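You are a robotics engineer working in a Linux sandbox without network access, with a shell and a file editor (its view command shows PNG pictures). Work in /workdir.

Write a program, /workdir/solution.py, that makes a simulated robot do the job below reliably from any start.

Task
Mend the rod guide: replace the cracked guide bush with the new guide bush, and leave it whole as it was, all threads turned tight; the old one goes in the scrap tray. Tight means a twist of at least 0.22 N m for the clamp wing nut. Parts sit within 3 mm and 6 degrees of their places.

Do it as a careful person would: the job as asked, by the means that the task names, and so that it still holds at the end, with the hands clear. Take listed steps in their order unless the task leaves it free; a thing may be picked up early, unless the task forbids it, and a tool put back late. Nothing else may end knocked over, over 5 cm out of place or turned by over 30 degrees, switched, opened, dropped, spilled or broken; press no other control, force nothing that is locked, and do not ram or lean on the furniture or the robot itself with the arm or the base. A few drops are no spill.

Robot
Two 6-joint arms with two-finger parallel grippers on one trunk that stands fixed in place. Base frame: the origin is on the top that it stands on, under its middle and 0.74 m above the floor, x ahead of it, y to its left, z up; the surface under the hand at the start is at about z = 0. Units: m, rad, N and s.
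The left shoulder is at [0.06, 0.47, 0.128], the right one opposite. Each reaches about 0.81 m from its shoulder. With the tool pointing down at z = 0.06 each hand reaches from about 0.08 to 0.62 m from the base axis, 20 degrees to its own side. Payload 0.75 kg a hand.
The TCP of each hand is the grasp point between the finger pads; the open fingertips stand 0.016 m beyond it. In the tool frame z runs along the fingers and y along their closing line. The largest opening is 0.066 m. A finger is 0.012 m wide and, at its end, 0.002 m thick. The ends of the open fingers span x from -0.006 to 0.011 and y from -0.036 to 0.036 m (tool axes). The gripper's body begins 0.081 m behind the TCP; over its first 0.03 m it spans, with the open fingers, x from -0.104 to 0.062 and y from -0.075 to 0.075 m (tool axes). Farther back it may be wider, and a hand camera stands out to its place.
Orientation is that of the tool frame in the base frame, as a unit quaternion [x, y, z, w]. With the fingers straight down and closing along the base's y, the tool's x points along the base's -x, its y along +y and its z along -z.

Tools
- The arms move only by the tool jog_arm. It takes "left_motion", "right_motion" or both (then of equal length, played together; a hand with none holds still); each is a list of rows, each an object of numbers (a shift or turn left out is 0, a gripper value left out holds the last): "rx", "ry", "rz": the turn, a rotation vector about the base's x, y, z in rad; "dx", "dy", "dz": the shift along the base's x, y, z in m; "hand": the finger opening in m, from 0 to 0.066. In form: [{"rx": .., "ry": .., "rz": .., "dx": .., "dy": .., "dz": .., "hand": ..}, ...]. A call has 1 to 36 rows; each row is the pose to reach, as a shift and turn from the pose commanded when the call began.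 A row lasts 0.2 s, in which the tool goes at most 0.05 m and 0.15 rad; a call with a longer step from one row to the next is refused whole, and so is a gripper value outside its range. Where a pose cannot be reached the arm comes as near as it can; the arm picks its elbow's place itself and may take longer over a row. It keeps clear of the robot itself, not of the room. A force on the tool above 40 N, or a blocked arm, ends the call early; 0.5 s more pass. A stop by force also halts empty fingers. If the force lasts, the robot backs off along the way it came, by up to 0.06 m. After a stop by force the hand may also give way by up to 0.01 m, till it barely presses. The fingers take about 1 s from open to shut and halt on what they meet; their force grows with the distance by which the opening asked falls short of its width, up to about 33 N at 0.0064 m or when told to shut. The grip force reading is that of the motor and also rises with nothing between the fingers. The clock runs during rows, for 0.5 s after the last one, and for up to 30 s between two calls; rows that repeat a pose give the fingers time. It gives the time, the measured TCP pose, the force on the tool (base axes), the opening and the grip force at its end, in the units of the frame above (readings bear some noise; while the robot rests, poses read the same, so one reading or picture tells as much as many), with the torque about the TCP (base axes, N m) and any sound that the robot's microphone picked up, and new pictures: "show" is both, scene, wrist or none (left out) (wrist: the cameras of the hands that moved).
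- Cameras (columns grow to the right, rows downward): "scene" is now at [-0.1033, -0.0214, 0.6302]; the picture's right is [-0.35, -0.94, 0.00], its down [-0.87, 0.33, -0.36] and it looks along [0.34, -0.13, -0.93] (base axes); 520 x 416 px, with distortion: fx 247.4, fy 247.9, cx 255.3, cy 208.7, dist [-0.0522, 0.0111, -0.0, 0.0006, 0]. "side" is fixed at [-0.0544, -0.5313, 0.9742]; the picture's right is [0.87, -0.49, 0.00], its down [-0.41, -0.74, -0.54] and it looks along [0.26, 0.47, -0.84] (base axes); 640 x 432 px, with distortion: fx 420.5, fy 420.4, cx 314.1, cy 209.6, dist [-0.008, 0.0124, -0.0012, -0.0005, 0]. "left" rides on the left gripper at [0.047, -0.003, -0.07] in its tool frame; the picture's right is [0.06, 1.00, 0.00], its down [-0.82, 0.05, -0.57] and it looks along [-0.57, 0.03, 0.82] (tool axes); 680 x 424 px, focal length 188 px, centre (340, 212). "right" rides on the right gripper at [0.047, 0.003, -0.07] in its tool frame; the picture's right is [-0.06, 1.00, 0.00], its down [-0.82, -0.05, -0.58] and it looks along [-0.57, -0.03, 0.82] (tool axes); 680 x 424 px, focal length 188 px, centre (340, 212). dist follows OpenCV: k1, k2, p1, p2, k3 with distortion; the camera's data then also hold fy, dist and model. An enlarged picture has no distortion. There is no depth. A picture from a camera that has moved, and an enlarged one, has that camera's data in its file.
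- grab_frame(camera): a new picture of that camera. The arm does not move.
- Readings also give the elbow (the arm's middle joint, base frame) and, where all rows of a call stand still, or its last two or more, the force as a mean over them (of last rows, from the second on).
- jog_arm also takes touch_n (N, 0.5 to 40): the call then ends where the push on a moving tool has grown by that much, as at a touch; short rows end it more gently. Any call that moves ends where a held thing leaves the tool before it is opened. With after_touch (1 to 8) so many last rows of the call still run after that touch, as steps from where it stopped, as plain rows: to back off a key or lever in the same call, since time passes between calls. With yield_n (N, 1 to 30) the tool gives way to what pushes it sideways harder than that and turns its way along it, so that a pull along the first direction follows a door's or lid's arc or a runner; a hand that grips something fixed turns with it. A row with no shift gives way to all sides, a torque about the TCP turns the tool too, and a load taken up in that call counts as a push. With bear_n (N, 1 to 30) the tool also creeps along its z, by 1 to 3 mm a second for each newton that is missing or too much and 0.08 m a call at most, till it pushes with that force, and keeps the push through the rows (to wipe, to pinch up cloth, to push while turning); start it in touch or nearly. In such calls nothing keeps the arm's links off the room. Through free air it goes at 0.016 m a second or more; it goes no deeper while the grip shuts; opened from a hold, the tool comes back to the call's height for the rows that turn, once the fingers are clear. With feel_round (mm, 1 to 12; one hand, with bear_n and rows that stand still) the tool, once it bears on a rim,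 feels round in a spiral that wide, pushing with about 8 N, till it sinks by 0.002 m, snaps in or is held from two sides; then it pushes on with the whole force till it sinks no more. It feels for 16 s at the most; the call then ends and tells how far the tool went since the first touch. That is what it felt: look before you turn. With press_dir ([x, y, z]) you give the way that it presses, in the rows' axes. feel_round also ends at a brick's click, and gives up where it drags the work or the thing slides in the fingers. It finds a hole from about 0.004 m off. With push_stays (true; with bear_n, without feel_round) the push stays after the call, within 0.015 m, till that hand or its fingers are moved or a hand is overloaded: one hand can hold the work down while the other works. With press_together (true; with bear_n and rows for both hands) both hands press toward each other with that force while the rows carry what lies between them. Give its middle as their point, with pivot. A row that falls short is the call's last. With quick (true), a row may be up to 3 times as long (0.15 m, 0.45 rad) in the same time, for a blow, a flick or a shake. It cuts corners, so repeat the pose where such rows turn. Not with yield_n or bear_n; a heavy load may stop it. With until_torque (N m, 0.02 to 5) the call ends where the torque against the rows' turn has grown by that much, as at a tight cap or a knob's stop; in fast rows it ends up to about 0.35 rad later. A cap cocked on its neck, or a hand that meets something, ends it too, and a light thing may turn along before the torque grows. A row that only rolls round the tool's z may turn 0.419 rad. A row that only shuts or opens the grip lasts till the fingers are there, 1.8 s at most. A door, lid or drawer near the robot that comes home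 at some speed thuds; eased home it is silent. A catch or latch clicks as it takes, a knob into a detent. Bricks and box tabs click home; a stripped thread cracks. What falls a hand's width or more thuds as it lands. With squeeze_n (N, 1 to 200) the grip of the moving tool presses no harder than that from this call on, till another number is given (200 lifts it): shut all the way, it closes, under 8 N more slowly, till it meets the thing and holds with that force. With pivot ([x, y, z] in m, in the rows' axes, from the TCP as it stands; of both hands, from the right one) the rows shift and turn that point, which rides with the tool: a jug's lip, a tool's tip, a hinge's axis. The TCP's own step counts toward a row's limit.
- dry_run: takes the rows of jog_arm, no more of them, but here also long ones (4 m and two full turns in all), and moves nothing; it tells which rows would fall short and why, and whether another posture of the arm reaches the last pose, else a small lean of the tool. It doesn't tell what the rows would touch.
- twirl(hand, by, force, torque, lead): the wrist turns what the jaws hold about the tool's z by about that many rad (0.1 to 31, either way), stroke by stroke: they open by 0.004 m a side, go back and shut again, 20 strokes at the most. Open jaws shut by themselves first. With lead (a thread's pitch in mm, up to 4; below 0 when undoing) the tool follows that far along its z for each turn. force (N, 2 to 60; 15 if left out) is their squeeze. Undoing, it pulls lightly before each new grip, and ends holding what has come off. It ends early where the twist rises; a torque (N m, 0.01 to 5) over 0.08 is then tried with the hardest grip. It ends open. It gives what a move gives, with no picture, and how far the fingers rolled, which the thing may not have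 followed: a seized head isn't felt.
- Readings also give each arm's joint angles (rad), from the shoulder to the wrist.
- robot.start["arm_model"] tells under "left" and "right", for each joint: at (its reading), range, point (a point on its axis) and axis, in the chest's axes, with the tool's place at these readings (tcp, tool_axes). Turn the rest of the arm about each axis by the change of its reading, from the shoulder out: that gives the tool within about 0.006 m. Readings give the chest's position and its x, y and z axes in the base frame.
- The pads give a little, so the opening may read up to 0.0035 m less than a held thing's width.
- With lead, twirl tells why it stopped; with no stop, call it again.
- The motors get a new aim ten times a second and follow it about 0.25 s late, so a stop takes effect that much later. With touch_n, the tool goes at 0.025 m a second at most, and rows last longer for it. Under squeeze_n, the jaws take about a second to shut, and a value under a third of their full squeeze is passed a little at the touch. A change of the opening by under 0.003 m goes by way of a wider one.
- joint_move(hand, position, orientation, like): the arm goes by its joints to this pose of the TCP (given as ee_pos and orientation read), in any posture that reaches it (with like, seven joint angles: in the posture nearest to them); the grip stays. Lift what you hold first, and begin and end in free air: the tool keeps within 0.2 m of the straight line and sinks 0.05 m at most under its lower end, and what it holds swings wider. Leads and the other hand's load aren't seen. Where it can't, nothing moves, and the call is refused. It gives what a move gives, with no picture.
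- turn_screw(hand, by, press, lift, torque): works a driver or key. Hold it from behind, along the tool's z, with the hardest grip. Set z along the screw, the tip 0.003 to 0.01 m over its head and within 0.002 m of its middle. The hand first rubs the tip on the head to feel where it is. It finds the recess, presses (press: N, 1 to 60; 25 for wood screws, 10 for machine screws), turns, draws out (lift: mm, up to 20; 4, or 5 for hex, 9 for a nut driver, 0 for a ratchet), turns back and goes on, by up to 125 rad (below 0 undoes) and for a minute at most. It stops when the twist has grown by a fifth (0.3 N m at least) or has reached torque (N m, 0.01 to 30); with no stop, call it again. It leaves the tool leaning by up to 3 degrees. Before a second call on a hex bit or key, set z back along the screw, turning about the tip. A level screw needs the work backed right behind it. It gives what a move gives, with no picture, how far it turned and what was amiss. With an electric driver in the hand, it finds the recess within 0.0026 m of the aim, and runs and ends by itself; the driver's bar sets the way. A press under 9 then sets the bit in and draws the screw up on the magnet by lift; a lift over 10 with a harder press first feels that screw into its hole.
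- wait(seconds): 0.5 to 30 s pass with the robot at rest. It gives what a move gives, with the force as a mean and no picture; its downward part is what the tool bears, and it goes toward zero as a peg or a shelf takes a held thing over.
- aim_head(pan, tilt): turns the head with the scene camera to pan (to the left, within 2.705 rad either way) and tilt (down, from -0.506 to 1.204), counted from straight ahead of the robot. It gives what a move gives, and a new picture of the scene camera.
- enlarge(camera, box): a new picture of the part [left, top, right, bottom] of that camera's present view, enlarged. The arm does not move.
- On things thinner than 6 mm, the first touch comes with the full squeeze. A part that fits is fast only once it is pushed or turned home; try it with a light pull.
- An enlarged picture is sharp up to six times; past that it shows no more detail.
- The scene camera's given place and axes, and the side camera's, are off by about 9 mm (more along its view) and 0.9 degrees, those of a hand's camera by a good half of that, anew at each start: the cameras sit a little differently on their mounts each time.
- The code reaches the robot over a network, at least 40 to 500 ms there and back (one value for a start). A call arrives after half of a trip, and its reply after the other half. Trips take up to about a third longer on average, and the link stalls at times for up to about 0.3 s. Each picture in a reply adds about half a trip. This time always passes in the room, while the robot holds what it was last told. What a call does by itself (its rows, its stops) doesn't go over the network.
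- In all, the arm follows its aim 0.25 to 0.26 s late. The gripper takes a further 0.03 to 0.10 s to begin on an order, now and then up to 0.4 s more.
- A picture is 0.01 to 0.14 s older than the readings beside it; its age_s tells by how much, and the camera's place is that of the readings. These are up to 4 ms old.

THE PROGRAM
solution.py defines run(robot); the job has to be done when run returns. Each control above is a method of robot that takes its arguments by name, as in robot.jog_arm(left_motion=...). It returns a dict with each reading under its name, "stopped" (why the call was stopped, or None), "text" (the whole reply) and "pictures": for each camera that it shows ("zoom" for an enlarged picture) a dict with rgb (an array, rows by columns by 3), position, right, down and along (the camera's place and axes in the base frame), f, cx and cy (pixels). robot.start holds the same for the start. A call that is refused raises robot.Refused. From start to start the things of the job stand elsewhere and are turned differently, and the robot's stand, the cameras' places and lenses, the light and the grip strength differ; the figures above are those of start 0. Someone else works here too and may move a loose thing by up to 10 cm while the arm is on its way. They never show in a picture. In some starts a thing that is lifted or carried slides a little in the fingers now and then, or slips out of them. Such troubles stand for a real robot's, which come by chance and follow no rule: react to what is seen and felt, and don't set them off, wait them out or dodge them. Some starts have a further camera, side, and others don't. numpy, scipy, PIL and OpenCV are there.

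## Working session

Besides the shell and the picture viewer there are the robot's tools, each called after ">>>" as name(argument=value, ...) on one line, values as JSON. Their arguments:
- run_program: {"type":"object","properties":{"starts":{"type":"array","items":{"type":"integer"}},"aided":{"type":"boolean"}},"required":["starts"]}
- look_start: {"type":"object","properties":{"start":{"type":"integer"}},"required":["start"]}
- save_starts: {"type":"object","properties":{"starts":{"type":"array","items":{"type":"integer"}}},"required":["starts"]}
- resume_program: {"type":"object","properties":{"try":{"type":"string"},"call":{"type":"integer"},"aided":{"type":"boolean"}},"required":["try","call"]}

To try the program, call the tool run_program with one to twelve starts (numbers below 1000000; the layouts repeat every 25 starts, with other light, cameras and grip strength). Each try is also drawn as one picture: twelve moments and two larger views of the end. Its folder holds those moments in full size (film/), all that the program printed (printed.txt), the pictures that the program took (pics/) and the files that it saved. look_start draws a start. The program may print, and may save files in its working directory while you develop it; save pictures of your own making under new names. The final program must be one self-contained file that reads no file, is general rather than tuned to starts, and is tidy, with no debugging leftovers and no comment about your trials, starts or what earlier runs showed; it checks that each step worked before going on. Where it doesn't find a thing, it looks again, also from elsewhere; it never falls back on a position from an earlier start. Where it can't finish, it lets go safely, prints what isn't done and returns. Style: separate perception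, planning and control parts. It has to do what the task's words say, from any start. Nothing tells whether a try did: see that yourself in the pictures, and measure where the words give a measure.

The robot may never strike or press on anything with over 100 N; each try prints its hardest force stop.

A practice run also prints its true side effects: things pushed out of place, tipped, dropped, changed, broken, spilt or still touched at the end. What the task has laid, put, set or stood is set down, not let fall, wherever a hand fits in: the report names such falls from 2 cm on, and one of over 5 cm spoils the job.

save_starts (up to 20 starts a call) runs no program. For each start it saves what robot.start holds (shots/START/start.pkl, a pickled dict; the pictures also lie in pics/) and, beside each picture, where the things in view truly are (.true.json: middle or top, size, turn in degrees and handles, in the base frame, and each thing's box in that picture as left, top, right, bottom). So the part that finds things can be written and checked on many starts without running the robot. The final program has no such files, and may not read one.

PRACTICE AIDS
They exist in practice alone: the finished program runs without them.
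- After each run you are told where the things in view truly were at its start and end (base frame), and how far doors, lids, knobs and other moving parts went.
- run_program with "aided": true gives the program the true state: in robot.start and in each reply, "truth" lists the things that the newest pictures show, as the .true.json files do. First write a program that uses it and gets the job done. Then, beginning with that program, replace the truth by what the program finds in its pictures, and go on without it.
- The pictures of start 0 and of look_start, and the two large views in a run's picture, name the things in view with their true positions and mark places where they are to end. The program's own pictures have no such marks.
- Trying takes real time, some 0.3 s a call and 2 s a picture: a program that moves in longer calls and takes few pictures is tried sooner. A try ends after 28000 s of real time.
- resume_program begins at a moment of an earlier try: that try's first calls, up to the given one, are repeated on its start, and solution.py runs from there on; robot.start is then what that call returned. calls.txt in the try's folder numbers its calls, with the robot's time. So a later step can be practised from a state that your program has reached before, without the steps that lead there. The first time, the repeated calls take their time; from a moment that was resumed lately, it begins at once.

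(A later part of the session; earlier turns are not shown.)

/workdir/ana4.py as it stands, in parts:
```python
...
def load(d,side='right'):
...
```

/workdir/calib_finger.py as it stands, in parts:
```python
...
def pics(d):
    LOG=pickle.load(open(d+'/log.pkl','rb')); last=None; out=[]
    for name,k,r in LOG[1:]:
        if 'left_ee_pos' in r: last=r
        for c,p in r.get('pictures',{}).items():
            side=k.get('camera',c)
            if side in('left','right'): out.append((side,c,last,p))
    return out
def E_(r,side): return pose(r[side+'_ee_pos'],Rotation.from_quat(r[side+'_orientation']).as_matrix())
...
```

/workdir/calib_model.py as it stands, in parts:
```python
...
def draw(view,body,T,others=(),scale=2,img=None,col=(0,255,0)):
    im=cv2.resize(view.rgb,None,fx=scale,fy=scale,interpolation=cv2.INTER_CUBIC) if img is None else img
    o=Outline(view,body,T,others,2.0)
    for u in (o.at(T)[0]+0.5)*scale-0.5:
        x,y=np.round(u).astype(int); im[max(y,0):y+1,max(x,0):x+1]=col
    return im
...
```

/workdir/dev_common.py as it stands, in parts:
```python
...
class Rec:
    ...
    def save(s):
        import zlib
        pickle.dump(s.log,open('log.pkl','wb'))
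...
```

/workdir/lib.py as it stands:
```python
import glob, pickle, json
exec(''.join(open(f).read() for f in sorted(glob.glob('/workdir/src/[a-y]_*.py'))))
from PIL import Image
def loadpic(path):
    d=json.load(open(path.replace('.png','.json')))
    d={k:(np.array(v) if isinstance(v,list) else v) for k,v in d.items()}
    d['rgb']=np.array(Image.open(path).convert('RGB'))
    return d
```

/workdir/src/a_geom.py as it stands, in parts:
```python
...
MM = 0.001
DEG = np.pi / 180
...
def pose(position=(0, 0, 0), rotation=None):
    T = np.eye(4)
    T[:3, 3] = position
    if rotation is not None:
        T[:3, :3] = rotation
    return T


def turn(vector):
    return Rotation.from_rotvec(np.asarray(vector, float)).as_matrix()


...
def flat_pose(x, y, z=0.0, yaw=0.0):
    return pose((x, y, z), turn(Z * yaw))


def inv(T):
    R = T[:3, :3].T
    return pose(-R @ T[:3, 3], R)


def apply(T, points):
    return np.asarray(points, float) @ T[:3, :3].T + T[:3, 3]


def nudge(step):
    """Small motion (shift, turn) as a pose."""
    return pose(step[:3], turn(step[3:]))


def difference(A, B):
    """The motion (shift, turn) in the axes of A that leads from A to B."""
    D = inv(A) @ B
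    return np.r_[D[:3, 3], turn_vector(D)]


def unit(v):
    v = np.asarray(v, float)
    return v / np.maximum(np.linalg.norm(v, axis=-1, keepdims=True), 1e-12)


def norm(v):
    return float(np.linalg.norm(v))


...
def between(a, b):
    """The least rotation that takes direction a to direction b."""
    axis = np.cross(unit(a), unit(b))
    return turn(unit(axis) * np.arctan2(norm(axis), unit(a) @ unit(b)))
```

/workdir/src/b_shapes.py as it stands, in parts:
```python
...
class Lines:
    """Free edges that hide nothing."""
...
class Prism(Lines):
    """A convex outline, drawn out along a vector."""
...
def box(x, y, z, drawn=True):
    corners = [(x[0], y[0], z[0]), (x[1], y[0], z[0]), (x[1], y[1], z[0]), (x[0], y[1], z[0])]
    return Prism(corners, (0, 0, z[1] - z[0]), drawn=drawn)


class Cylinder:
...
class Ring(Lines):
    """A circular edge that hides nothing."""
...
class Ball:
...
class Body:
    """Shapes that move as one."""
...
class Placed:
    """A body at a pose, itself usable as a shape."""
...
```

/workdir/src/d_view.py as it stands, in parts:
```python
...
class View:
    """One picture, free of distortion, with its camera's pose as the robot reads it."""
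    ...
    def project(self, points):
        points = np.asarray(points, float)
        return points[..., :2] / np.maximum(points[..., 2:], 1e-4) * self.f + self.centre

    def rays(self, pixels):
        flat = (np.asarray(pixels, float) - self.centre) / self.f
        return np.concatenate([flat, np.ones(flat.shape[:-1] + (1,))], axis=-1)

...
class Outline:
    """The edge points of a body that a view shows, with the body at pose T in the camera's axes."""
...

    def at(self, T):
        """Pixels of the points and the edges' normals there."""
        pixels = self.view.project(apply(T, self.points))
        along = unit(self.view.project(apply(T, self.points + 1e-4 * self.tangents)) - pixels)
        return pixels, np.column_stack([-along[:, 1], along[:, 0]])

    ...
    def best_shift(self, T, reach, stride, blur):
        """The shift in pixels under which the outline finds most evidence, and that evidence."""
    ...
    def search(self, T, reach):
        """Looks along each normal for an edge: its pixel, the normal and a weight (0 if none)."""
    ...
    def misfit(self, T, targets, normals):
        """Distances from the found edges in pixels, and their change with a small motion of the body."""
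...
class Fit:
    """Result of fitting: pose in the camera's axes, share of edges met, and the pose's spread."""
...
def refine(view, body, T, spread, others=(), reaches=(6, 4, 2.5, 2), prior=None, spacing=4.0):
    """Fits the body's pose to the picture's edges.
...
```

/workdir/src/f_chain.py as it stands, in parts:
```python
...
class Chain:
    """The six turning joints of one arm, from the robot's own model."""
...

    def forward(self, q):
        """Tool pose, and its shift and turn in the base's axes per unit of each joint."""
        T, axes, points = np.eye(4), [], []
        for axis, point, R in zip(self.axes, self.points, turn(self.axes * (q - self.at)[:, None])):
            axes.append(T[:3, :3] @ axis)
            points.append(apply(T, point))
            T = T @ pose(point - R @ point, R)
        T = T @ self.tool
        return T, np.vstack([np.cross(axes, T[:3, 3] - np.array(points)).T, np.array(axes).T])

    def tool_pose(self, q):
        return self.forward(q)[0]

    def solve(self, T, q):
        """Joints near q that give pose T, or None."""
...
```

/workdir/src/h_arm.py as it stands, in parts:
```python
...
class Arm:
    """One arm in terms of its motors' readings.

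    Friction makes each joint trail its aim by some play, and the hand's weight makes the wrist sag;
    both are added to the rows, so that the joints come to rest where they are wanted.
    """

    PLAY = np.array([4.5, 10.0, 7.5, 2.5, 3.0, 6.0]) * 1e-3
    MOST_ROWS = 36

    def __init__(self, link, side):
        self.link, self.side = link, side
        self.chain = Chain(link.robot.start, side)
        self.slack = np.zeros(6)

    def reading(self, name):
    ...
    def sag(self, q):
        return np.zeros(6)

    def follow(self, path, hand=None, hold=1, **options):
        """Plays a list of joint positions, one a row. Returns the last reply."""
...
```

View /workdir/tmp/a.png

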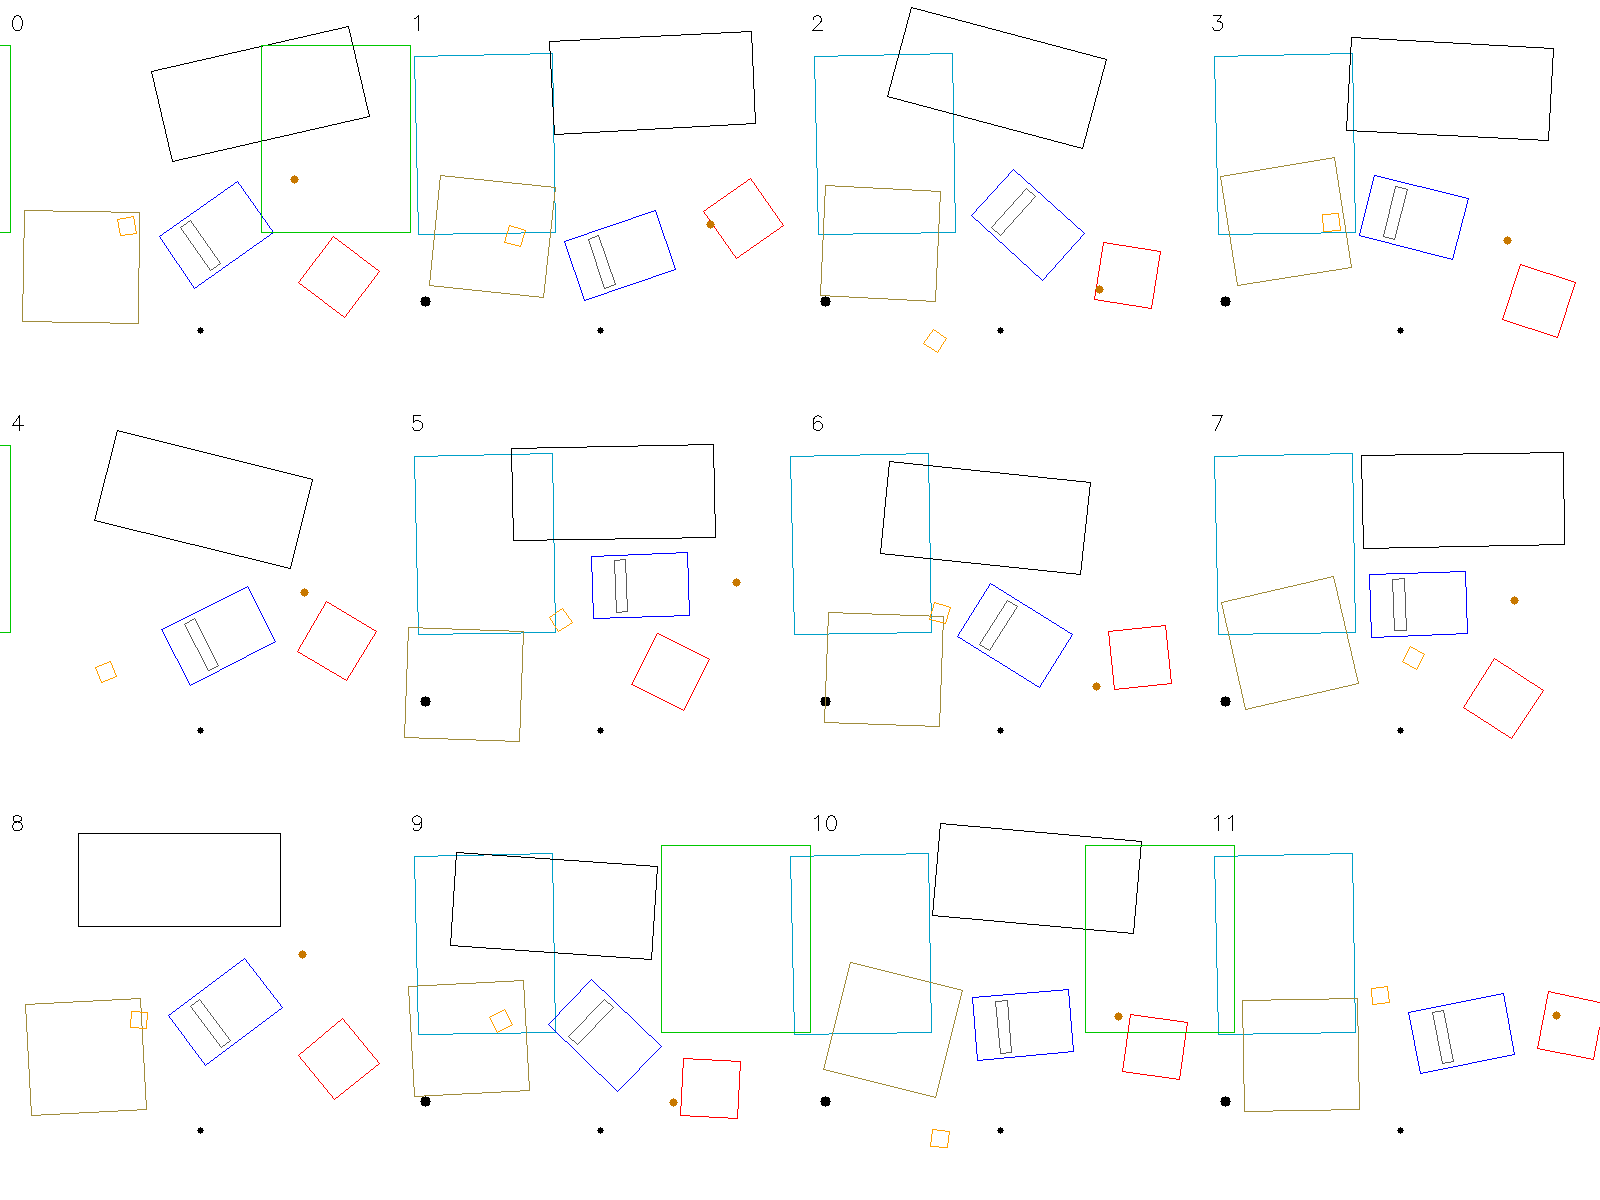

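```bash
cd /workdir && cat > src/c_models.py <<'E'


# ----------------------------------------------------------------------------
# Models. The guide's frame: origin under the plate's middle, x along the rod to its knob
# ----------------------------------------------------------------------------

def mm(*values):
    return np.array(values, float) * MM


PLATE_TOP = 12 * MM
ROD_HEIGHT = 42 * MM
CLAMP_TOP = 59 * MM
STUD_TOP = 77.5 * MM
SADDLE = mm(-40, 0, 42)
STUDS = (mm(-40, -42, 0), mm(-40, 42, 0))
HUB_RADIUS = 8.7 * MM
HUB_HEIGHT = 12 * MM
BUSH_LENGTH = 35 * MM
BUSH_RADIUS = 17 * MM
KNOB = mm(103, 0, 0)
KNOB_RADIUS = 11 * MM


def base_model():
    rim = [((6, 26), (82, 26)), ((-54, 58), (-24, 58))]
    shapes = [
        box(mm(-100, 100), mm(-65, 65), mm(0, 12)),
        Lines([(mm(a[0], s * a[1], 18), mm(b[0], s * b[1], 18)) for a, b in rim for s in (-1, 1)]),
        Lines([(mm(92.3, -15, 18), mm(92.3, 15, 18)), (mm(-63, -45, 18), mm(-63, 45, 18))]),
        box(mm(42.6, 64.3), mm(-16, 16), mm(18, 57.7)),
        box(mm(-52, -28), mm(-54, 54), mm(18, 28), drawn=False),
    ]
    for s in (-1, 1):
        corners = [mm(-52, s * 14, 42), mm(-52, s * 54, 42), mm(-28, s * 54, 42), mm(-28, s * 14, 42)]
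        shapes += [
            box(mm(-52, -28), np.sort(mm(s * 14, s * 54)), mm(18, 42), drawn=False),
            Lines(list(zip(corners, corners[1:])) + [(c, c - mm(0, 0, 24)) for c in corners[1:3]]),
            Cylinder(mm(-40, s * 42, 42), mm(-40, s * 42, STUD_TOP / MM), 4 * MM, rims=(False, True)),
        ]
    return Body(*shapes)


def nut_model():
    """Origin in the middle of the underside, wings along x."""
    wing = [(8, 3), (13, 6), (20, 16), (20, 21), (17, 24), (13, 24), (8, 13)]
    wings = [Prism([mm(s * x, -2, z) for x, z in wing], mm(0, 4, 0), ribs=False) for s in (-1, 1)]
    hub = Cylinder(np.zeros(3), Z * HUB_HEIGHT, HUB_RADIUS)
    return Body(hub, Ring(Z * HUB_HEIGHT, Z, 5 * MM), *wings)


def clamp_model():
    """Origin in the middle of the underside, long side along y."""
    holes = [Ring(mm(0, s * 42, 17), Z, 5 * MM) for s in (-1, 1)]
    return Body(box(mm(-12, 12), mm(-54, 54), mm(0, 17)), *holes)


def bush_model():
    """Origin in the middle, bore along x."""
    flanges = [Cylinder(mm(s * 12.9, 0, 0), X * s * BUSH_LENGTH / 2, BUSH_RADIUS) for s in (-1, 1)]
    return Body(Cylinder(mm(-12.9, 0, 0), mm(12.9, 0, 0), 12 * MM, rims=(False, False)), *flanges)


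def rod_model():
    """Origin on the rod's axis, over the plate's middle when the rod is at its place."""
    return Body(
        Cylinder(mm(-77, 0, 0), mm(72.5, 0, 0), 7 * MM, rims=(False, False)),
        Cylinder(mm(72.5, 0, 0), mm(77.7, 0, 0), 11 * MM),
        Cylinder(mm(77.7, 0, 0), mm(94, 0, 0), 5 * MM, rims=(False, False)),
        Ball(KNOB, KNOB_RADIUS))


BASE, NUT, CLAMP, BUSH, ROD = base_model(), nut_model(), clamp_model(), bush_model(), rod_model()

FINGER_END = 16 * MM
FULL_OPENING = 66 * MM


def finger_edges(opening):
    """The straight edges of both fingers that the hand's camera sees, in the tool's frame."""
    segments = []
    for s in (-1, 1):
        corners = mm((-1.4, -0.1, 16), (8.4, 0, 16.1), (-21.9, 5.65, -40), (8.4, 1.6, 16.1), (14.3, 15.1, -14))
        near, far, root, back, ridge = (corners + Y * opening / 2) * (1, s, 1)
        for a, b, first, last in ((near, far, 0.12, 0.88), (near, root, 0.03, 0.9), (back, ridge, 0.05, 0.9)):
            segments.append((a + first * (b - a), a + last * (b - a)))
    return Body(Lines(segments))


def finger_hulls(opening):
    """Points whose convex hulls cover the fingers."""
    tip = mm((-1.4, 0, 16), (8.4, 0, 16), (8.4, 1.6, 16), (14.3, 15.1, -14), (14.3, 3, -14),
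             (-27, 7, -54), (-27, 34, -54), (20, 34, -54), (20, 7, -54))
    root = mm((14.3, 15.1, -14), (14.3, 3, -14), (19, 34, -22), (23, 48, -38), (24, 52, -58), (24, 7, -58),
              (-27, 7, -58), (-27, 52, -58))
    return [(part + Y * opening / 2) * (1, s, 1) for part in (tip, root) for s in (-1, 1)]
E
cat > src/e_sight.py <<'E'


def nominal_mount(side):
    """The hand camera's pose in the tool's frame, as drawn."""
    s = 1 if side == "right" else -1
    axes = np.array([(-0.0596 * s, 0.9982, 0), (-0.8167, -0.0487 * s, -0.5749), (-0.5739, -0.0344 * s, 0.8182)])
    return pose(mm(47.2, 2.8 * s, -69.8), Rotation.from_matrix(axes.T).as_matrix())


def find_mount(side, shots):
    """The hand camera's true pose in the tool's frame, from (view, opening) pairs; None if unsure."""
    drawn = inv(nominal_mount(side))
    view, opening = shots[0]
    candidates = []
    for depth in np.arange(-0.04, 0.041, 0.002):
        T = pose(Z * depth) @ drawn
        outline = Outline(view, finger_edges(opening), T, spacing=5)
        outline.keep(outline.points[:, 2] > -5 * MM)
        if len(outline.points) > 8:
            shift, evidence = outline.best_shift(T, 45, 2, 3)
            candidates.append((evidence, pose(np.r_[shift * (0.09 + depth) / view.f, 0]) @ T))
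    T = max(candidates, key=lambda c: c[0])[1]
    stiffness = np.diag(1 / np.r_[[0.03] * 3, [0.7 * DEG] * 3] ** 2)
    for reach in (10, 7, 5, 3, 2, 2):
        outlines = [Outline(v, finger_edges(w), T, spacing=5) for v, w in shots]
        found = [o.search(T, reach) for o in outlines]
        for scale in (0.6 * reach, 0.3 * reach):
            information, pull, met = stiffness.copy(), stiffness @ difference(drawn, T), []
            for outline, (targets, normals, weight) in zip(outlines, found):
                residual, jacobian = outline.misfit(T, targets, normals)
                w = weight / (1 + (residual / scale) ** 2) ** 2
                information += jacobian.T @ (w[:, None] * jacobian)
                pull += jacobian.T @ (w * residual)
                met += list((weight > 0) & (np.abs(residual) < 1.2))
            T = T @ nudge(-np.linalg.solve(information, pull))
    return inv(T) if np.mean(met) > 0.7 else None


def block_fingers(view, mount, opening):
    for hull in finger_hulls(opening):
        points = apply(inv(mount), hull)
        points[:, 2] = np.maximum(points[:, 2], 4 * MM)
        cv2.fillConvexPoly(view.blocked, cv2.convexHull(view.project(points).astype(np.int32)), 1)
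    view.blocked = cv2.dilate(view.blocked, np.ones((7, 7), np.uint8))


def search_widely(view, body, T, reach, depths=(0.0,), rolls=(0.0,), others=(), spread=None):
    """Fits a body whose picture may lie far off: tries shifts, rolls and distances, then refines the best."""
    candidates = []
    for depth in depths:
        for roll in rolls:
            middle = T[:3, 3]
            trial = pose(middle * (1 + depth), turn(unit(middle) * roll) @ T[:3, :3])
            outline = Outline(view, body, trial, others, spacing=6)
            if len(outline.points) > 12:
                shift, evidence = outline.best_shift(trial, reach, 2 + reach // 30, 5)
                centre = outline.at(trial)[0].mean(0)
                swing = between(view.rays(centre), view.rays(centre + shift))
                candidates.append((evidence, pose(rotation=swing) @ trial))
    candidates.sort(key=lambda c: -c[0])
    spread = np.r_[[0.01] * 3, [0.06] * 3] if spread is None else spread
    fits = [refine(view, body, trial, spread, others, (12, 9, 6, 4, 3, 2), spacing=6) for _, trial in candidates[:5]]
    return max(fits, key=lambda f: f.share, default=Fit(T))
E
python3 - <<'E'
import re
p='/workdir/src/d_view.py'; s=open(p).read()
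s=s.replace('''    def at(self, T):
        """Pixels of''','''    def keep(self, chosen):
        self.points, self.tangents = self.points[chosen], self.tangents[chosen]

    def at(self, T):
        """Pixels of''')
open(p,'w').write(s)
p='/workdir/src/f_chain.py'; s=open(p).read()
s=s.replace('''    def forward(self, q):
        """Tool pose, and its shift and turn in the base's axes per unit of each joint."""
        T, axes''','''    def links(self, q):
        """Tool pose, and the axis and a point of each joint."""
        T, axes''')
s=s.replace('''        T = T @ self.tool
        return T, np.vstack([np.cross(axes, T[:3, 3] - np.array(points)).T, np.array(axes).T])

    def tool_pose(self, q):
        return self.forward(q)[0]
''','''        return T @ self.tool, np.array(axes), np.array(points)

    def forward(self, q):
        """Tool pose, and its shift and turn in the base's axes per unit of each joint."""
        T, axes, points = self.links(q)
        return T, np.vstack([np.cross(axes, T[:3, 3] - points).T, axes.T])

    def tool_pose(self, q):
        return self.links(q)[0]
''')
open(p,'w').write(s)
p='/workdir/src/h_arm.py'; s=open(p).read()
s=s.replace('''        return np.zeros(6)

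    def follow''','''        points = self.chain.links(q)[2]
        outward = unit((points[4] - self.chain.shoulder) * (1, 1, 0))
        elbow, wrist = (points[[2, 4]] - self.chain.shoulder) @ outward
        return np.array([0, -0.0555 * elbow - 0.0325 * wrist, -0.0248 * (wrist - elbow), 0, 0, 0])

    def follow''')
s=s.replace('[4.5, 10.0, 7.5, 2.5, 3.0, 6.0]','[4.8, 11.5, 6.7, 1.5, 0.8, 5.7]')
open(p,'w').write(s)
E
cat > src/g_estimate.py <<'E'


class Bearings:
    """Where the tool truly is, given the joints' readings: a Kalman filter fed by sightings of the guide.

    Its state: an offset for each joint, a shift of the arm's foot, and a small rest (shift, turn) that
    holds only near the posture of the latest sighting.
    """

    REST = np.r_[[0.6 * MM] * 3, [0.15 * DEG] * 3]
    REST_RANGE = 0.5

    def __init__(self, chain):
        self.chain = chain
        self.state = np.zeros(15)
        self.covariance = np.diag(np.r_[3 * DEG, [1.8 * DEG] * 5, 0.012, 0.012, 0.004, self.REST] ** 2)
        self.seen_at = None

    def _fading(self, q):
        if self.seen_at is None:
            return 0.0
        return float(np.exp(-norm((q - self.seen_at) * (1, 1, 1, 1, 1, 0.15)) / self.REST_RANGE))

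    def true_pose(self, q):
        rest = self.state[9:] * self._fading(q)
        T = self.chain.tool_pose(q + self.state[:6])
        return pose(T[:3, 3] + self.state[6:9] + rest[:3], turn(rest[3:]) @ T[:3, :3])

    def joints_for(self, T, near):
        """The readings at which the tool is truly at T, or None."""
        q = np.array(near, float)
        for _ in range(2):
            rest = self.state[9:] * self._fading(q)
            goal = pose(T[:3, 3] - self.state[6:9] - rest[:3], turn(-rest[3:]) @ T[:3, :3])
            q = self.chain.solve(goal, q + self.state[:6])
            if q is None:
                return None
            q = q - self.state[:6]
        return q

    def _expect(self, q, guide):
        """State and covariance carried to this posture, and the guide's seeming motion per unit of state."""
        fading = self._fading(q)
        scale = np.r_[np.ones(9), [fading] * 6]
        covariance = self.covariance * np.outer(scale, scale)
        covariance[9:, 9:] += np.diag(self.REST ** 2) * max(1 - fading ** 2, 0.05)
        T, J = self.chain.forward(q + self.state[:6])
        motion = np.hstack([J, np.eye(6)[:, :3], np.eye(6)])
        shift = motion[:3] + np.cross(motion[3:].T, guide[:3, 3] - self.true_pose(q)[:3, 3]).T
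        back = -guide[:3, :3].T
        return self.state * scale, covariance, np.vstack([back @ shift, back @ motion[3:]])

    def doubt(self, q, guide):
        """Covariance of the guide's pose as seen from the tool, in the guide's axes."""
        _, covariance, H = self._expect(q, guide)
        return H @ covariance @ H.T

    def learn(self, q, guide, seen, information):
        """Takes in the guide's pose as seen from the tool."""
        noise = np.linalg.inv(information / 6 + np.diag(1 / np.r_[[0.01] * 3, [0.05] * 3] ** 2))
        noise += np.diag(np.r_[[0.15 * MM] * 3, [0.08 * DEG] * 3] ** 2)
        prior, covariance, _ = self._expect(q, guide)
        self.state, self.seen_at = prior, q
        for _ in range(3):
            H = self._expect(q, guide)[2]
            surprise = difference(inv(self.true_pose(q)) @ guide, seen) + H @ (self.state - prior)
            gain = covariance @ H.T @ np.linalg.inv(H @ covariance @ H.T + noise)
            self.state = prior + gain @ surprise
        self.covariance = covariance - gain @ H @ covariance
E
cat > tmp/t.py <<'E'
import sys; sys.path.insert(0,'/workdir')
from lib import *
from calib_finger import pics,E_
from calib_model import draw
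import time
np.set_printoptions(linewidth=200,suppress=True,precision=2)
WH=Body(BASE,Placed(ROD,pose(Z*ROD_HEIGHT)),Placed(CLAMP,pose(SADDLE)),Placed(BUSH,pose(SADDLE)),*[Placed(NUT,pose(s+Z*CLAMP_TOP)) for s in STUDS])
ims=[]; OUT=[]
for d in sorted(glob.glob('runs/006*')):
    P=pics(d); st=pickle.load(open(d+'/log.pkl','rb'))[0][2]
    g=[t for t in st['truth'] if t['name']=='rod guide'][0]; G=flat_pose(*g['centre'][:2],0,g['yaw']*DEG)
    t0=time.time()
    M=find_mount('right',[(View(P[i][3]),w) for i,w in((8,.04),(9,.04),(6,.066),(7,.066),(10,.015),(11,.015))])
    x=difference(nominal_mount('right'),M); print(d,x[:3]*1e3,x[3:]/DEG,round(time.time()-t0,2))
    ch=Chain(st,'right'); B=Bearings(ch)
    for i,(s,c,r,p) in enumerate(P[12:]):
        q=ch.solve(E_(r,'right'),np.array(r['right_joint angles'])[ch.used]); v=View(p); block_fingers(v,M,.066)
        T=inv(B.true_pose(q)@M)@G; t0=time.time()
        f=search_widely(v,WH,T,40 if i==0 else 10,(-.1,-.05,0,.05,.1) if i==0 else (0,),np.arange(-6,7,2)*DEG if i==0 else (0,))
        f=refine(v,WH,f.T,[.01]*3+[.05]*3,reaches=(3,2,2))
        x=difference(inv(T),inv(f.T)); e=difference(B.true_pose(q),G@inv(f.T)@inv(M))
        B.learn(q,G,M@f.T,f.information); OUT.append((d,ch.used,q,M,f.T))
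        print('  ',round(f.share,2),f.count,e[:3]*1e3,e[3:]/DEG,round(time.time()-t0,2))
        if i in(0,2):
            im=draw(v,WH,f.T,scale=1); im[v.blocked>0]+=np.uint8([40,0,0]); ims.append(im)
    print(B.state[:6]/DEG,B.state[6:9]*1e3)
pickle.dump(OUT,open('tmp/he.pkl','wb'))
Image.fromarray(np.vstack([np.hstack(ims[i:i+2]) for i in (0,2,4)])).save('tmp/a.png')
E
python3 tmp/t.py
```

```text
runs/006_start10 [ 2.26 -3.96 -7.94] [ 0.13 -0.21  0.31] 0.14
   0.91 397 [ 3.26  2.5  -2.22] [-2.22 -2.43  0.53] 0.53
   0.81 445 [ 0.75 -0.36 -0.12] [-0.08 -0.24 -0.05] 0.14
   0.85 447 [0.95 0.44 0.32] [ 0.22 -0.22  0.01] 0.14
   0.83 416 [0.86 0.3  0.08] [-0.01 -0.26  0.03] 0.14
   0.86 449 [ 0.18 -0.17  0.03] [ 0.01 -0.25  0.13] 0.14
[-0.52 -0.21 -0.03  2.99  0.27 -0.44] [ 4.66 -4.71 -0.01]
runs/006_start3 [ 3.6  -5.03  2.71] [-0.33 -0.45  0.26] 0.14
   0.91 409 [-19.61  -0.58   4.28] [ 5.18 -1.18  1.05] 0.53
   0.88 404 [-0.32 -0.86  0.29] [-0.62  0.15  0.15] 0.14
   0.87 516 [ 0.58  0.04 -0.31] [-0.27 -0.42 -0.03] 0.14
   0.86 455 [ 0.24 -0.23  0.31] [-0.31 -0.55  0.01] 0.14
   0.85 524 [ 0.9   0.46 -0.  ] [ 0.03 -0.6   0.17] 0.14
[ 0.97  0.8  -0.91 -3.4  -4.18  2.65] [-17.54   2.66  -3.14]
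runs/006_start4 [ 0.04 -1.58 20.86] [ 0.06 -0.32 -0.33] 0.14
   0.9 391 [-0.03 -1.99  2.74] [1.22 1.75 2.31] 0.54
   0.9 513 [ 0.02 -0.55 -0.28] [-0.4  -0.    0.14] 0.14
   0.86 495 [-0.5   0.54 -0.05] [0.13 0.21 0.11] 0.14
   0.84 419 [ 0.41 -0.36  0.26] [-0.43 -0.29 -0.04] 0.14
   0.86 510 [ 0.62 -0.02 -0.04] [-0.08 -0.2   0.04] 0.14
[-0.43  0.32  0.04 -2.26  0.28  2.35] [-8.66  5.87  0.  ]
runs/006_start5 [-2.96 -5.87 -2.43] [-0.15 -0.56 -0.15] 0.15
   0.89 376 [-5.99  3.42 -3.67] [-0.72 -3.67  2.47] 0.56
   0.84 472 [ 0.44 -0.01 -0.36] [-0.11 -0.23 -0.  ] 0.15
   0.86 470 [1.02 0.26 0.23] [ 0.04 -0.64  0.08] 0.14
   0.85 435 [ 0.84 -0.36  0.18] [-0.14 -0.34  0.05] 0.14
   0.85 493 [-0.02 -0.66 -0.78] [-0.34  0.25  0.01] 0.14
[-0.8  -0.27 -0.38  2.88 -1.22  1.24] [-5.21 -1.3  -0.6 ]
```

View /workdir/tmp/a.png

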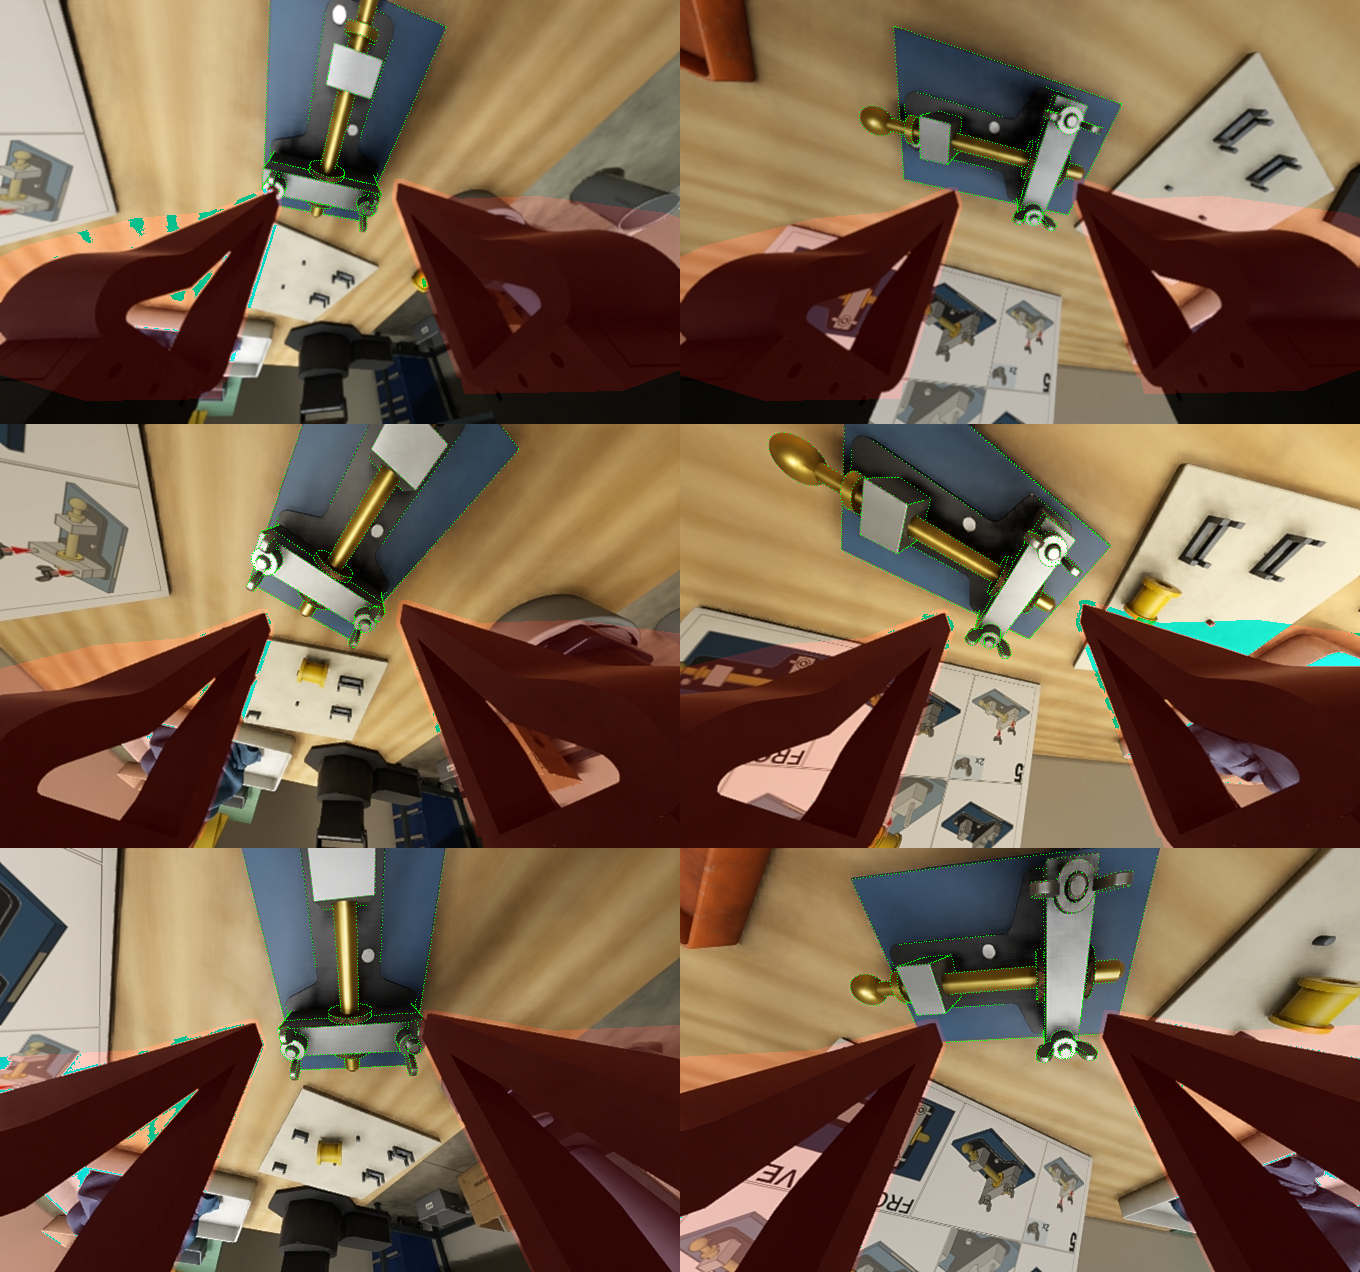

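```bash
cd /workdir && cat > gauge.py <<'E'
import sys; sys.path.insert(0,'/workdir')
from lib import *
from scipy.optimize import least_squares
np.set_printoptions(linewidth=200,suppress=True,precision=2)
OUT=pickle.load(open('tmp/he.pkl','rb')); ds=sorted({o[0] for o in OUT})
st={d:pickle.load(open(d+'/log.pkl','rb'))[0][2] for d in ds}; ch={d:Chain(st[d],'right') for d in ds}
G={}
for d in ds:
    g=[t for t in st[d]['truth'] if t['name']=='rod guide'][0]; G[d]=flat_pose(*g['centre'][:2],0,g['yaw']*DEG)
U=np.r_[[MM]*3,[DEG]*3]
def res(x,show=False):
    out=[x[:6]/[3,3,.01,1,1,.01]]
    for i,d in enumerate(ds):
        p=x[6+15*i:][:15]; out.append(p/np.r_[[2]*6,[10]*3,[.1]*6])
        for dd,_,q,M,T in OUT:
            if dd!=d: continue
            A=pose(p[6:9]*MM)@ch[d].tool_pose(q+p[:6]*DEG)
            e=difference(A,G[d]@inv(T)@inv(nudge(x[:6]*U)@nudge(p[9:]*U)@M))/U
            if show: print(d[-3:],e, round(q[5],1))
            out.append(e/[.3,.3,.3,.1,.1,.1])
    return np.concatenate(out)
r=least_squares(res,np.zeros(6+15*len(ds))); res(r.x,True); print(r.x[:6],np.sqrt(np.diag(np.linalg.inv(r.jac.T@r.jac)))[:6]); print(r.x[6:].reshape(-1,15))
E
python3 gauge.py
```

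```text
t10 [ 0.3  -0.01 -0.13 -0.08 -0.08 -0.05] -0.8
t10 [ 0.05  0.1  -0.23  0.07  0.06 -0.05] -2.3
t10 [ 0.24  0.08  0.13  0.09  0.06 -0.02] 0.8
t10 [ 0.23 -0.05  0.1  -0.04 -0.    0.  ] 2.3
t10 [-0.23  0.08  0.13  0.05 -0.04  0.11] 0.8
rt3 [ 0.17 -0.24 -0.13 -0.05 -0.09 -0.06] -0.8
rt3 [-0.19 -0.13  0.12 -0.03  0.05  0.03] -2.4
rt3 [-0.18 -0.09 -0.26 -0.18  0.22 -0.07] 0.8
rt3 [-0.15  0.01  0.27 -0.01 -0.05 -0.04] 2.3
rt3 [ 0.25  0.29  0.01  0.19 -0.22  0.14] 0.8
rt4 [ 0.2   0.2   0.12  0.1  -0.16 -0.06] -0.8
rt4 [-0.33  0.07 -0.13  0.05  0.04 -0.01] -2.3
rt4 [-0.76  0.15 -0.1   0.08  0.39  0.06] 0.8
rt4 [ 0.08 -0.16  0.14 -0.21 -0.12 -0.02] 2.3
rt4 [ 0.07  0.05 -0.04  0.   -0.05  0.03] 0.8
rt5 [ 0.04 -0.03  0.22  0.05 -0.05 -0.04] -0.8
rt5 [ 0.09  0.15 -0.15  0.06 -0.02 -0.05] -2.3
rt5 [ 0.15  0.1   0.17  0.13 -0.24  0.03] 0.8
rt5 [ 0.34 -0.33  0.3  -0.13 -0.1   0.04] 2.4
rt5 [-0.36 -0.25 -0.52 -0.13  0.39  0.02] 0.8
[ 0.4   0.01 -0.   -0.06 -0.22  0.  ] [0.09 0.09 0.01 0.05 0.05 0.01]
[[ -0.37  -0.13  -0.01   3.07   0.18  -0.32   6.06  -5.47   0.73   0.07   0.02  -0.     0.08  -0.01  -0.  ]
 [  0.81   0.19  -1.25  -3.37  -3.22   2.4  -17.97   5.02 -10.05  -0.01  -0.02   0.    -0.08  -0.08   0.01]
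 [ -0.39   0.02   0.69  -2.28  -0.06   2.4   -7.87   7.42   0.92  -0.08   0.03  -0.     0.02   0.1    0.01]
 [ -0.04  -0.19  -0.51   2.9   -1.24   1.99  -0.14  -5.14  -0.58   0.03  -0.04  -0.    -0.02  -0.01   0.01]]
```

```bash
cd /workdir && python3 - <<'E'
p='/workdir/src/c_models.py'; s=open(p).read()
s=s.replace("mm((-1.4, -0.1, 16), (8.4, 0, 16.1), (-21.9, 5.65, -40), (8.4, 1.6, 16.1), (14.3, 15.1, -14))","mm((-1.05, -0.1, 16), (8.75, 0, 16.1), (-21.3, 5.65, -40), (8.75, 1.6, 16.1), (14.8, 15.1, -14))")
open(p,'w').write(s)
E
cat > tmp/t2.py <<'E'
import sys; sys.path.insert(0,'/workdir')
from lib import *
from calib_finger import pics,E_
np.set_printoptions(linewidth=200,suppress=True,precision=2)
for d in sorted(glob.glob('runs/006*'))[:2]:
    P=pics(d); st=pickle.load(open(d+'/log.pkl','rb'))[0][2]; ch=Chain(st,'right')
    for s,c,r,p in P[6:]:
        q0=np.array(r['right_joint angles'])[ch.used]; q=ch.solve(E_(r,'right'),q0); qc=ch.solve(View(p).read@inv(nominal_mount('right')),q0)
        print(c[0],(q-q0)*1e3,(qc-q0)*1e3, q0/(2*np.pi/4096))
print(r['text'])
E
python3 tmp/t2.py
```

```text
r [-0.72 -0.69  1.33  1.11  0.66 -0.69] [ 0.71 -0.5   0.85  1.3   0.83  0.56] [ 616.7  -186.44 1239.91   -4.56 1000.01  158.41]
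z [-0.72 -0.69  1.33  1.11  0.66 -0.69] [ 0.73 -0.52  0.86  1.27  0.78  0.56] [ 616.7  -186.44 1239.91   -4.56 1000.01  158.41]
r [ 0.8   0.12 -0.41 -0.    0.95 -0.13] [ 1.33 -0.21  0.42  1.21  0.93  0.66] [ 616.7  -186.44 1239.26   -4.56 1000.01  159.06]
z [ 0.8   0.12 -0.41 -0.    0.95 -0.13] [1.54 0.06 0.18 1.21 0.91 0.88] [ 616.7  -186.44 1239.26   -4.56 1000.01  159.06]
r [-0.56  0.87 -2.1   0.    1.88 -1.5 ] [-0.22 -0.07 -0.5   0.87  0.98 -0.05] [ 618.   -186.44 1239.26   -4.56 1000.01  160.37]
z [-0.56  0.87 -2.1   0.    1.88 -1.5 ] [ 0.01  0.19 -0.75  0.85  0.94  0.16] [ 618.   -186.44 1239.26   -4.56 1000.01  160.37]
r [ 0.64 -2.02  0.69 -0.61  1.08  0.5 ] [ 0.76 -3.07  1.58  0.36  0.99 -0.4 ] [ 792.71  239.25  898.97    1.3   910.05 -511.74]
r [ 0.5  -0.08 -0.39 -0.4   2.15  0.35] [ 1.27 -1.64  2.05 -0.08 -0.02  0.1 ] [  801.18   233.38   906.79    -1.96   906.79 -1528.05]
r [ 0.01 -0.8   0.28 -0.41 -0.9  -0.85] [ 1.93 -0.76  0.56 -0.54 -0.6   0.04] [794.01 252.28 878.11  -1.3  914.61 515.65]
r [-0.18  0.4  -1.16  0.27  2.05  0.95] [ 0.92 -0.98  0.49  0.72  0.74  1.22] [ 790.75  247.72  891.15    0.    913.31 1530.01]
r [-1.5  -0.72 -0.76  1.2   1.4  -0.81] [ 0.5  -1.14  0.   -0.29  0.35  1.4 ] [801.18 233.38 906.79   0.   910.05 517.61]
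r [-0.56  0.5  -0.12  0.42 -1.47  1.69] [-1.56 -0.58  0.58  0.21  0.1   1.12] [ 613.44 -183.18 1236.65   -1.96 1000.01  159.06]
z [-0.56  0.5  -0.12  0.42 -1.47  1.69] [-1.55 -0.61  0.59  0.22  0.04  1.06] [ 613.44 -183.18 1236.65   -1.96 1000.01  159.06]
r [-0.28 -0.06  0.24  0.42 -1.26 -0.03] [-1.18 -1.15  0.93  0.03  0.3  -0.61] [ 613.44 -181.88 1235.35   -1.96 1000.01  160.37]
z [-0.28 -0.06  0.24  0.42 -1.26 -0.03] [-1.18 -1.16  0.93  0.02  0.28 -0.6 ] [ 613.44 -181.88 1235.35   -1.96 1000.01  160.37]
r [-0.36  0.37  0.17  0.42 -0.63 -0.12] [-1.23 -0.87  0.95 -0.03  0.64 -0.68] [ 613.44 -181.88 1234.7    -1.96 1000.01  160.37]
z [-0.36  0.37  0.17  0.42 -0.63 -0.12] [-1.23 -0.88  0.95 -0.03  0.62 -0.68] [ 613.44 -181.88 1234.7    -1.96 1000.01  160.37]
r [ 1.11 -0.63  1.05  0.34 -1.2   1.77] [ 0.43 -2.02  2.72  1.88 -0.69  0.81] [ 777.06  293.35  805.75    1.96  949.16 -516.3 ]
r [-0.66 -0.6   0.72  0.5  -1.9  -0.85] [-0.53 -1.26  1.71  0.57 -1.19  0.58] [  786.19   288.79   820.09     0.     938.73 -1532.61]
r [-0.33  0.41 -0.84  0.22  0.57 -2.19] [-0.25 -1.61  2.09  0.22 -0.56  0.02] [780.32 311.61 784.89   1.3  952.42 513.04]
r [-0.08  0.67 -1.21 -1.    0.2   0.9 ] [-0.73 -0.75  1.52  0.71 -0.49  1.28] [ 775.11  305.09  796.62   -1.3   947.86 1530.01]
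r [-0.14  1.55 -1.45  0.52 -0.02 -0.5 ] [ 0.44 -0.94  1.94 -0.26 -1.4   1.51] [782.93 288.79 816.83   3.26 940.04 515.65]
time_s: 80.5
left_ee_pos: [0.2164, 0.2548, 0.2268]
left_orientation: [0.344, 0.939, -0.013, -0.001]
left_contact_force: [0.0, -1.5, 0.6]
left_torque: [0.01, -0.01, 0.05]
left_width: 0.066
left_gripper_force: 0.1
left_joint angles: [0.927, -0.316, 0.0, 1.904, 0.021, 1.541, 0.222]
left_elbow: [0.0361, 0.498, 0.434]
right_ee_pos: [0.2331, -0.0211, 0.1362]
right_orientation: [-0.203, 0.979, 0.003, -0.001]
right_contact_force: [5.2, 15.3, 1.0]
right_torque: [-0.08, -0.02, 0.03]
right_width: 0.0658
right_gripper_force: 0.1
right_joint angles: [1.201, 0.443, 0.0, 1.253, 0.005, 1.442, 0.791]
right_elbow: [0.1247, -0.2995, 0.3757]
right joints allow a turn about the tool's z of: [2.269, -3.84]
chest position: [-0.0, -0.0001, 0.1282]
chest axes: [[1.0, 0.0, 0.0], [0.0, 1.0, 0.0], [0.0, 0.0, 1.0]]
head pan, tilt: [-0.211, 1.201]
```

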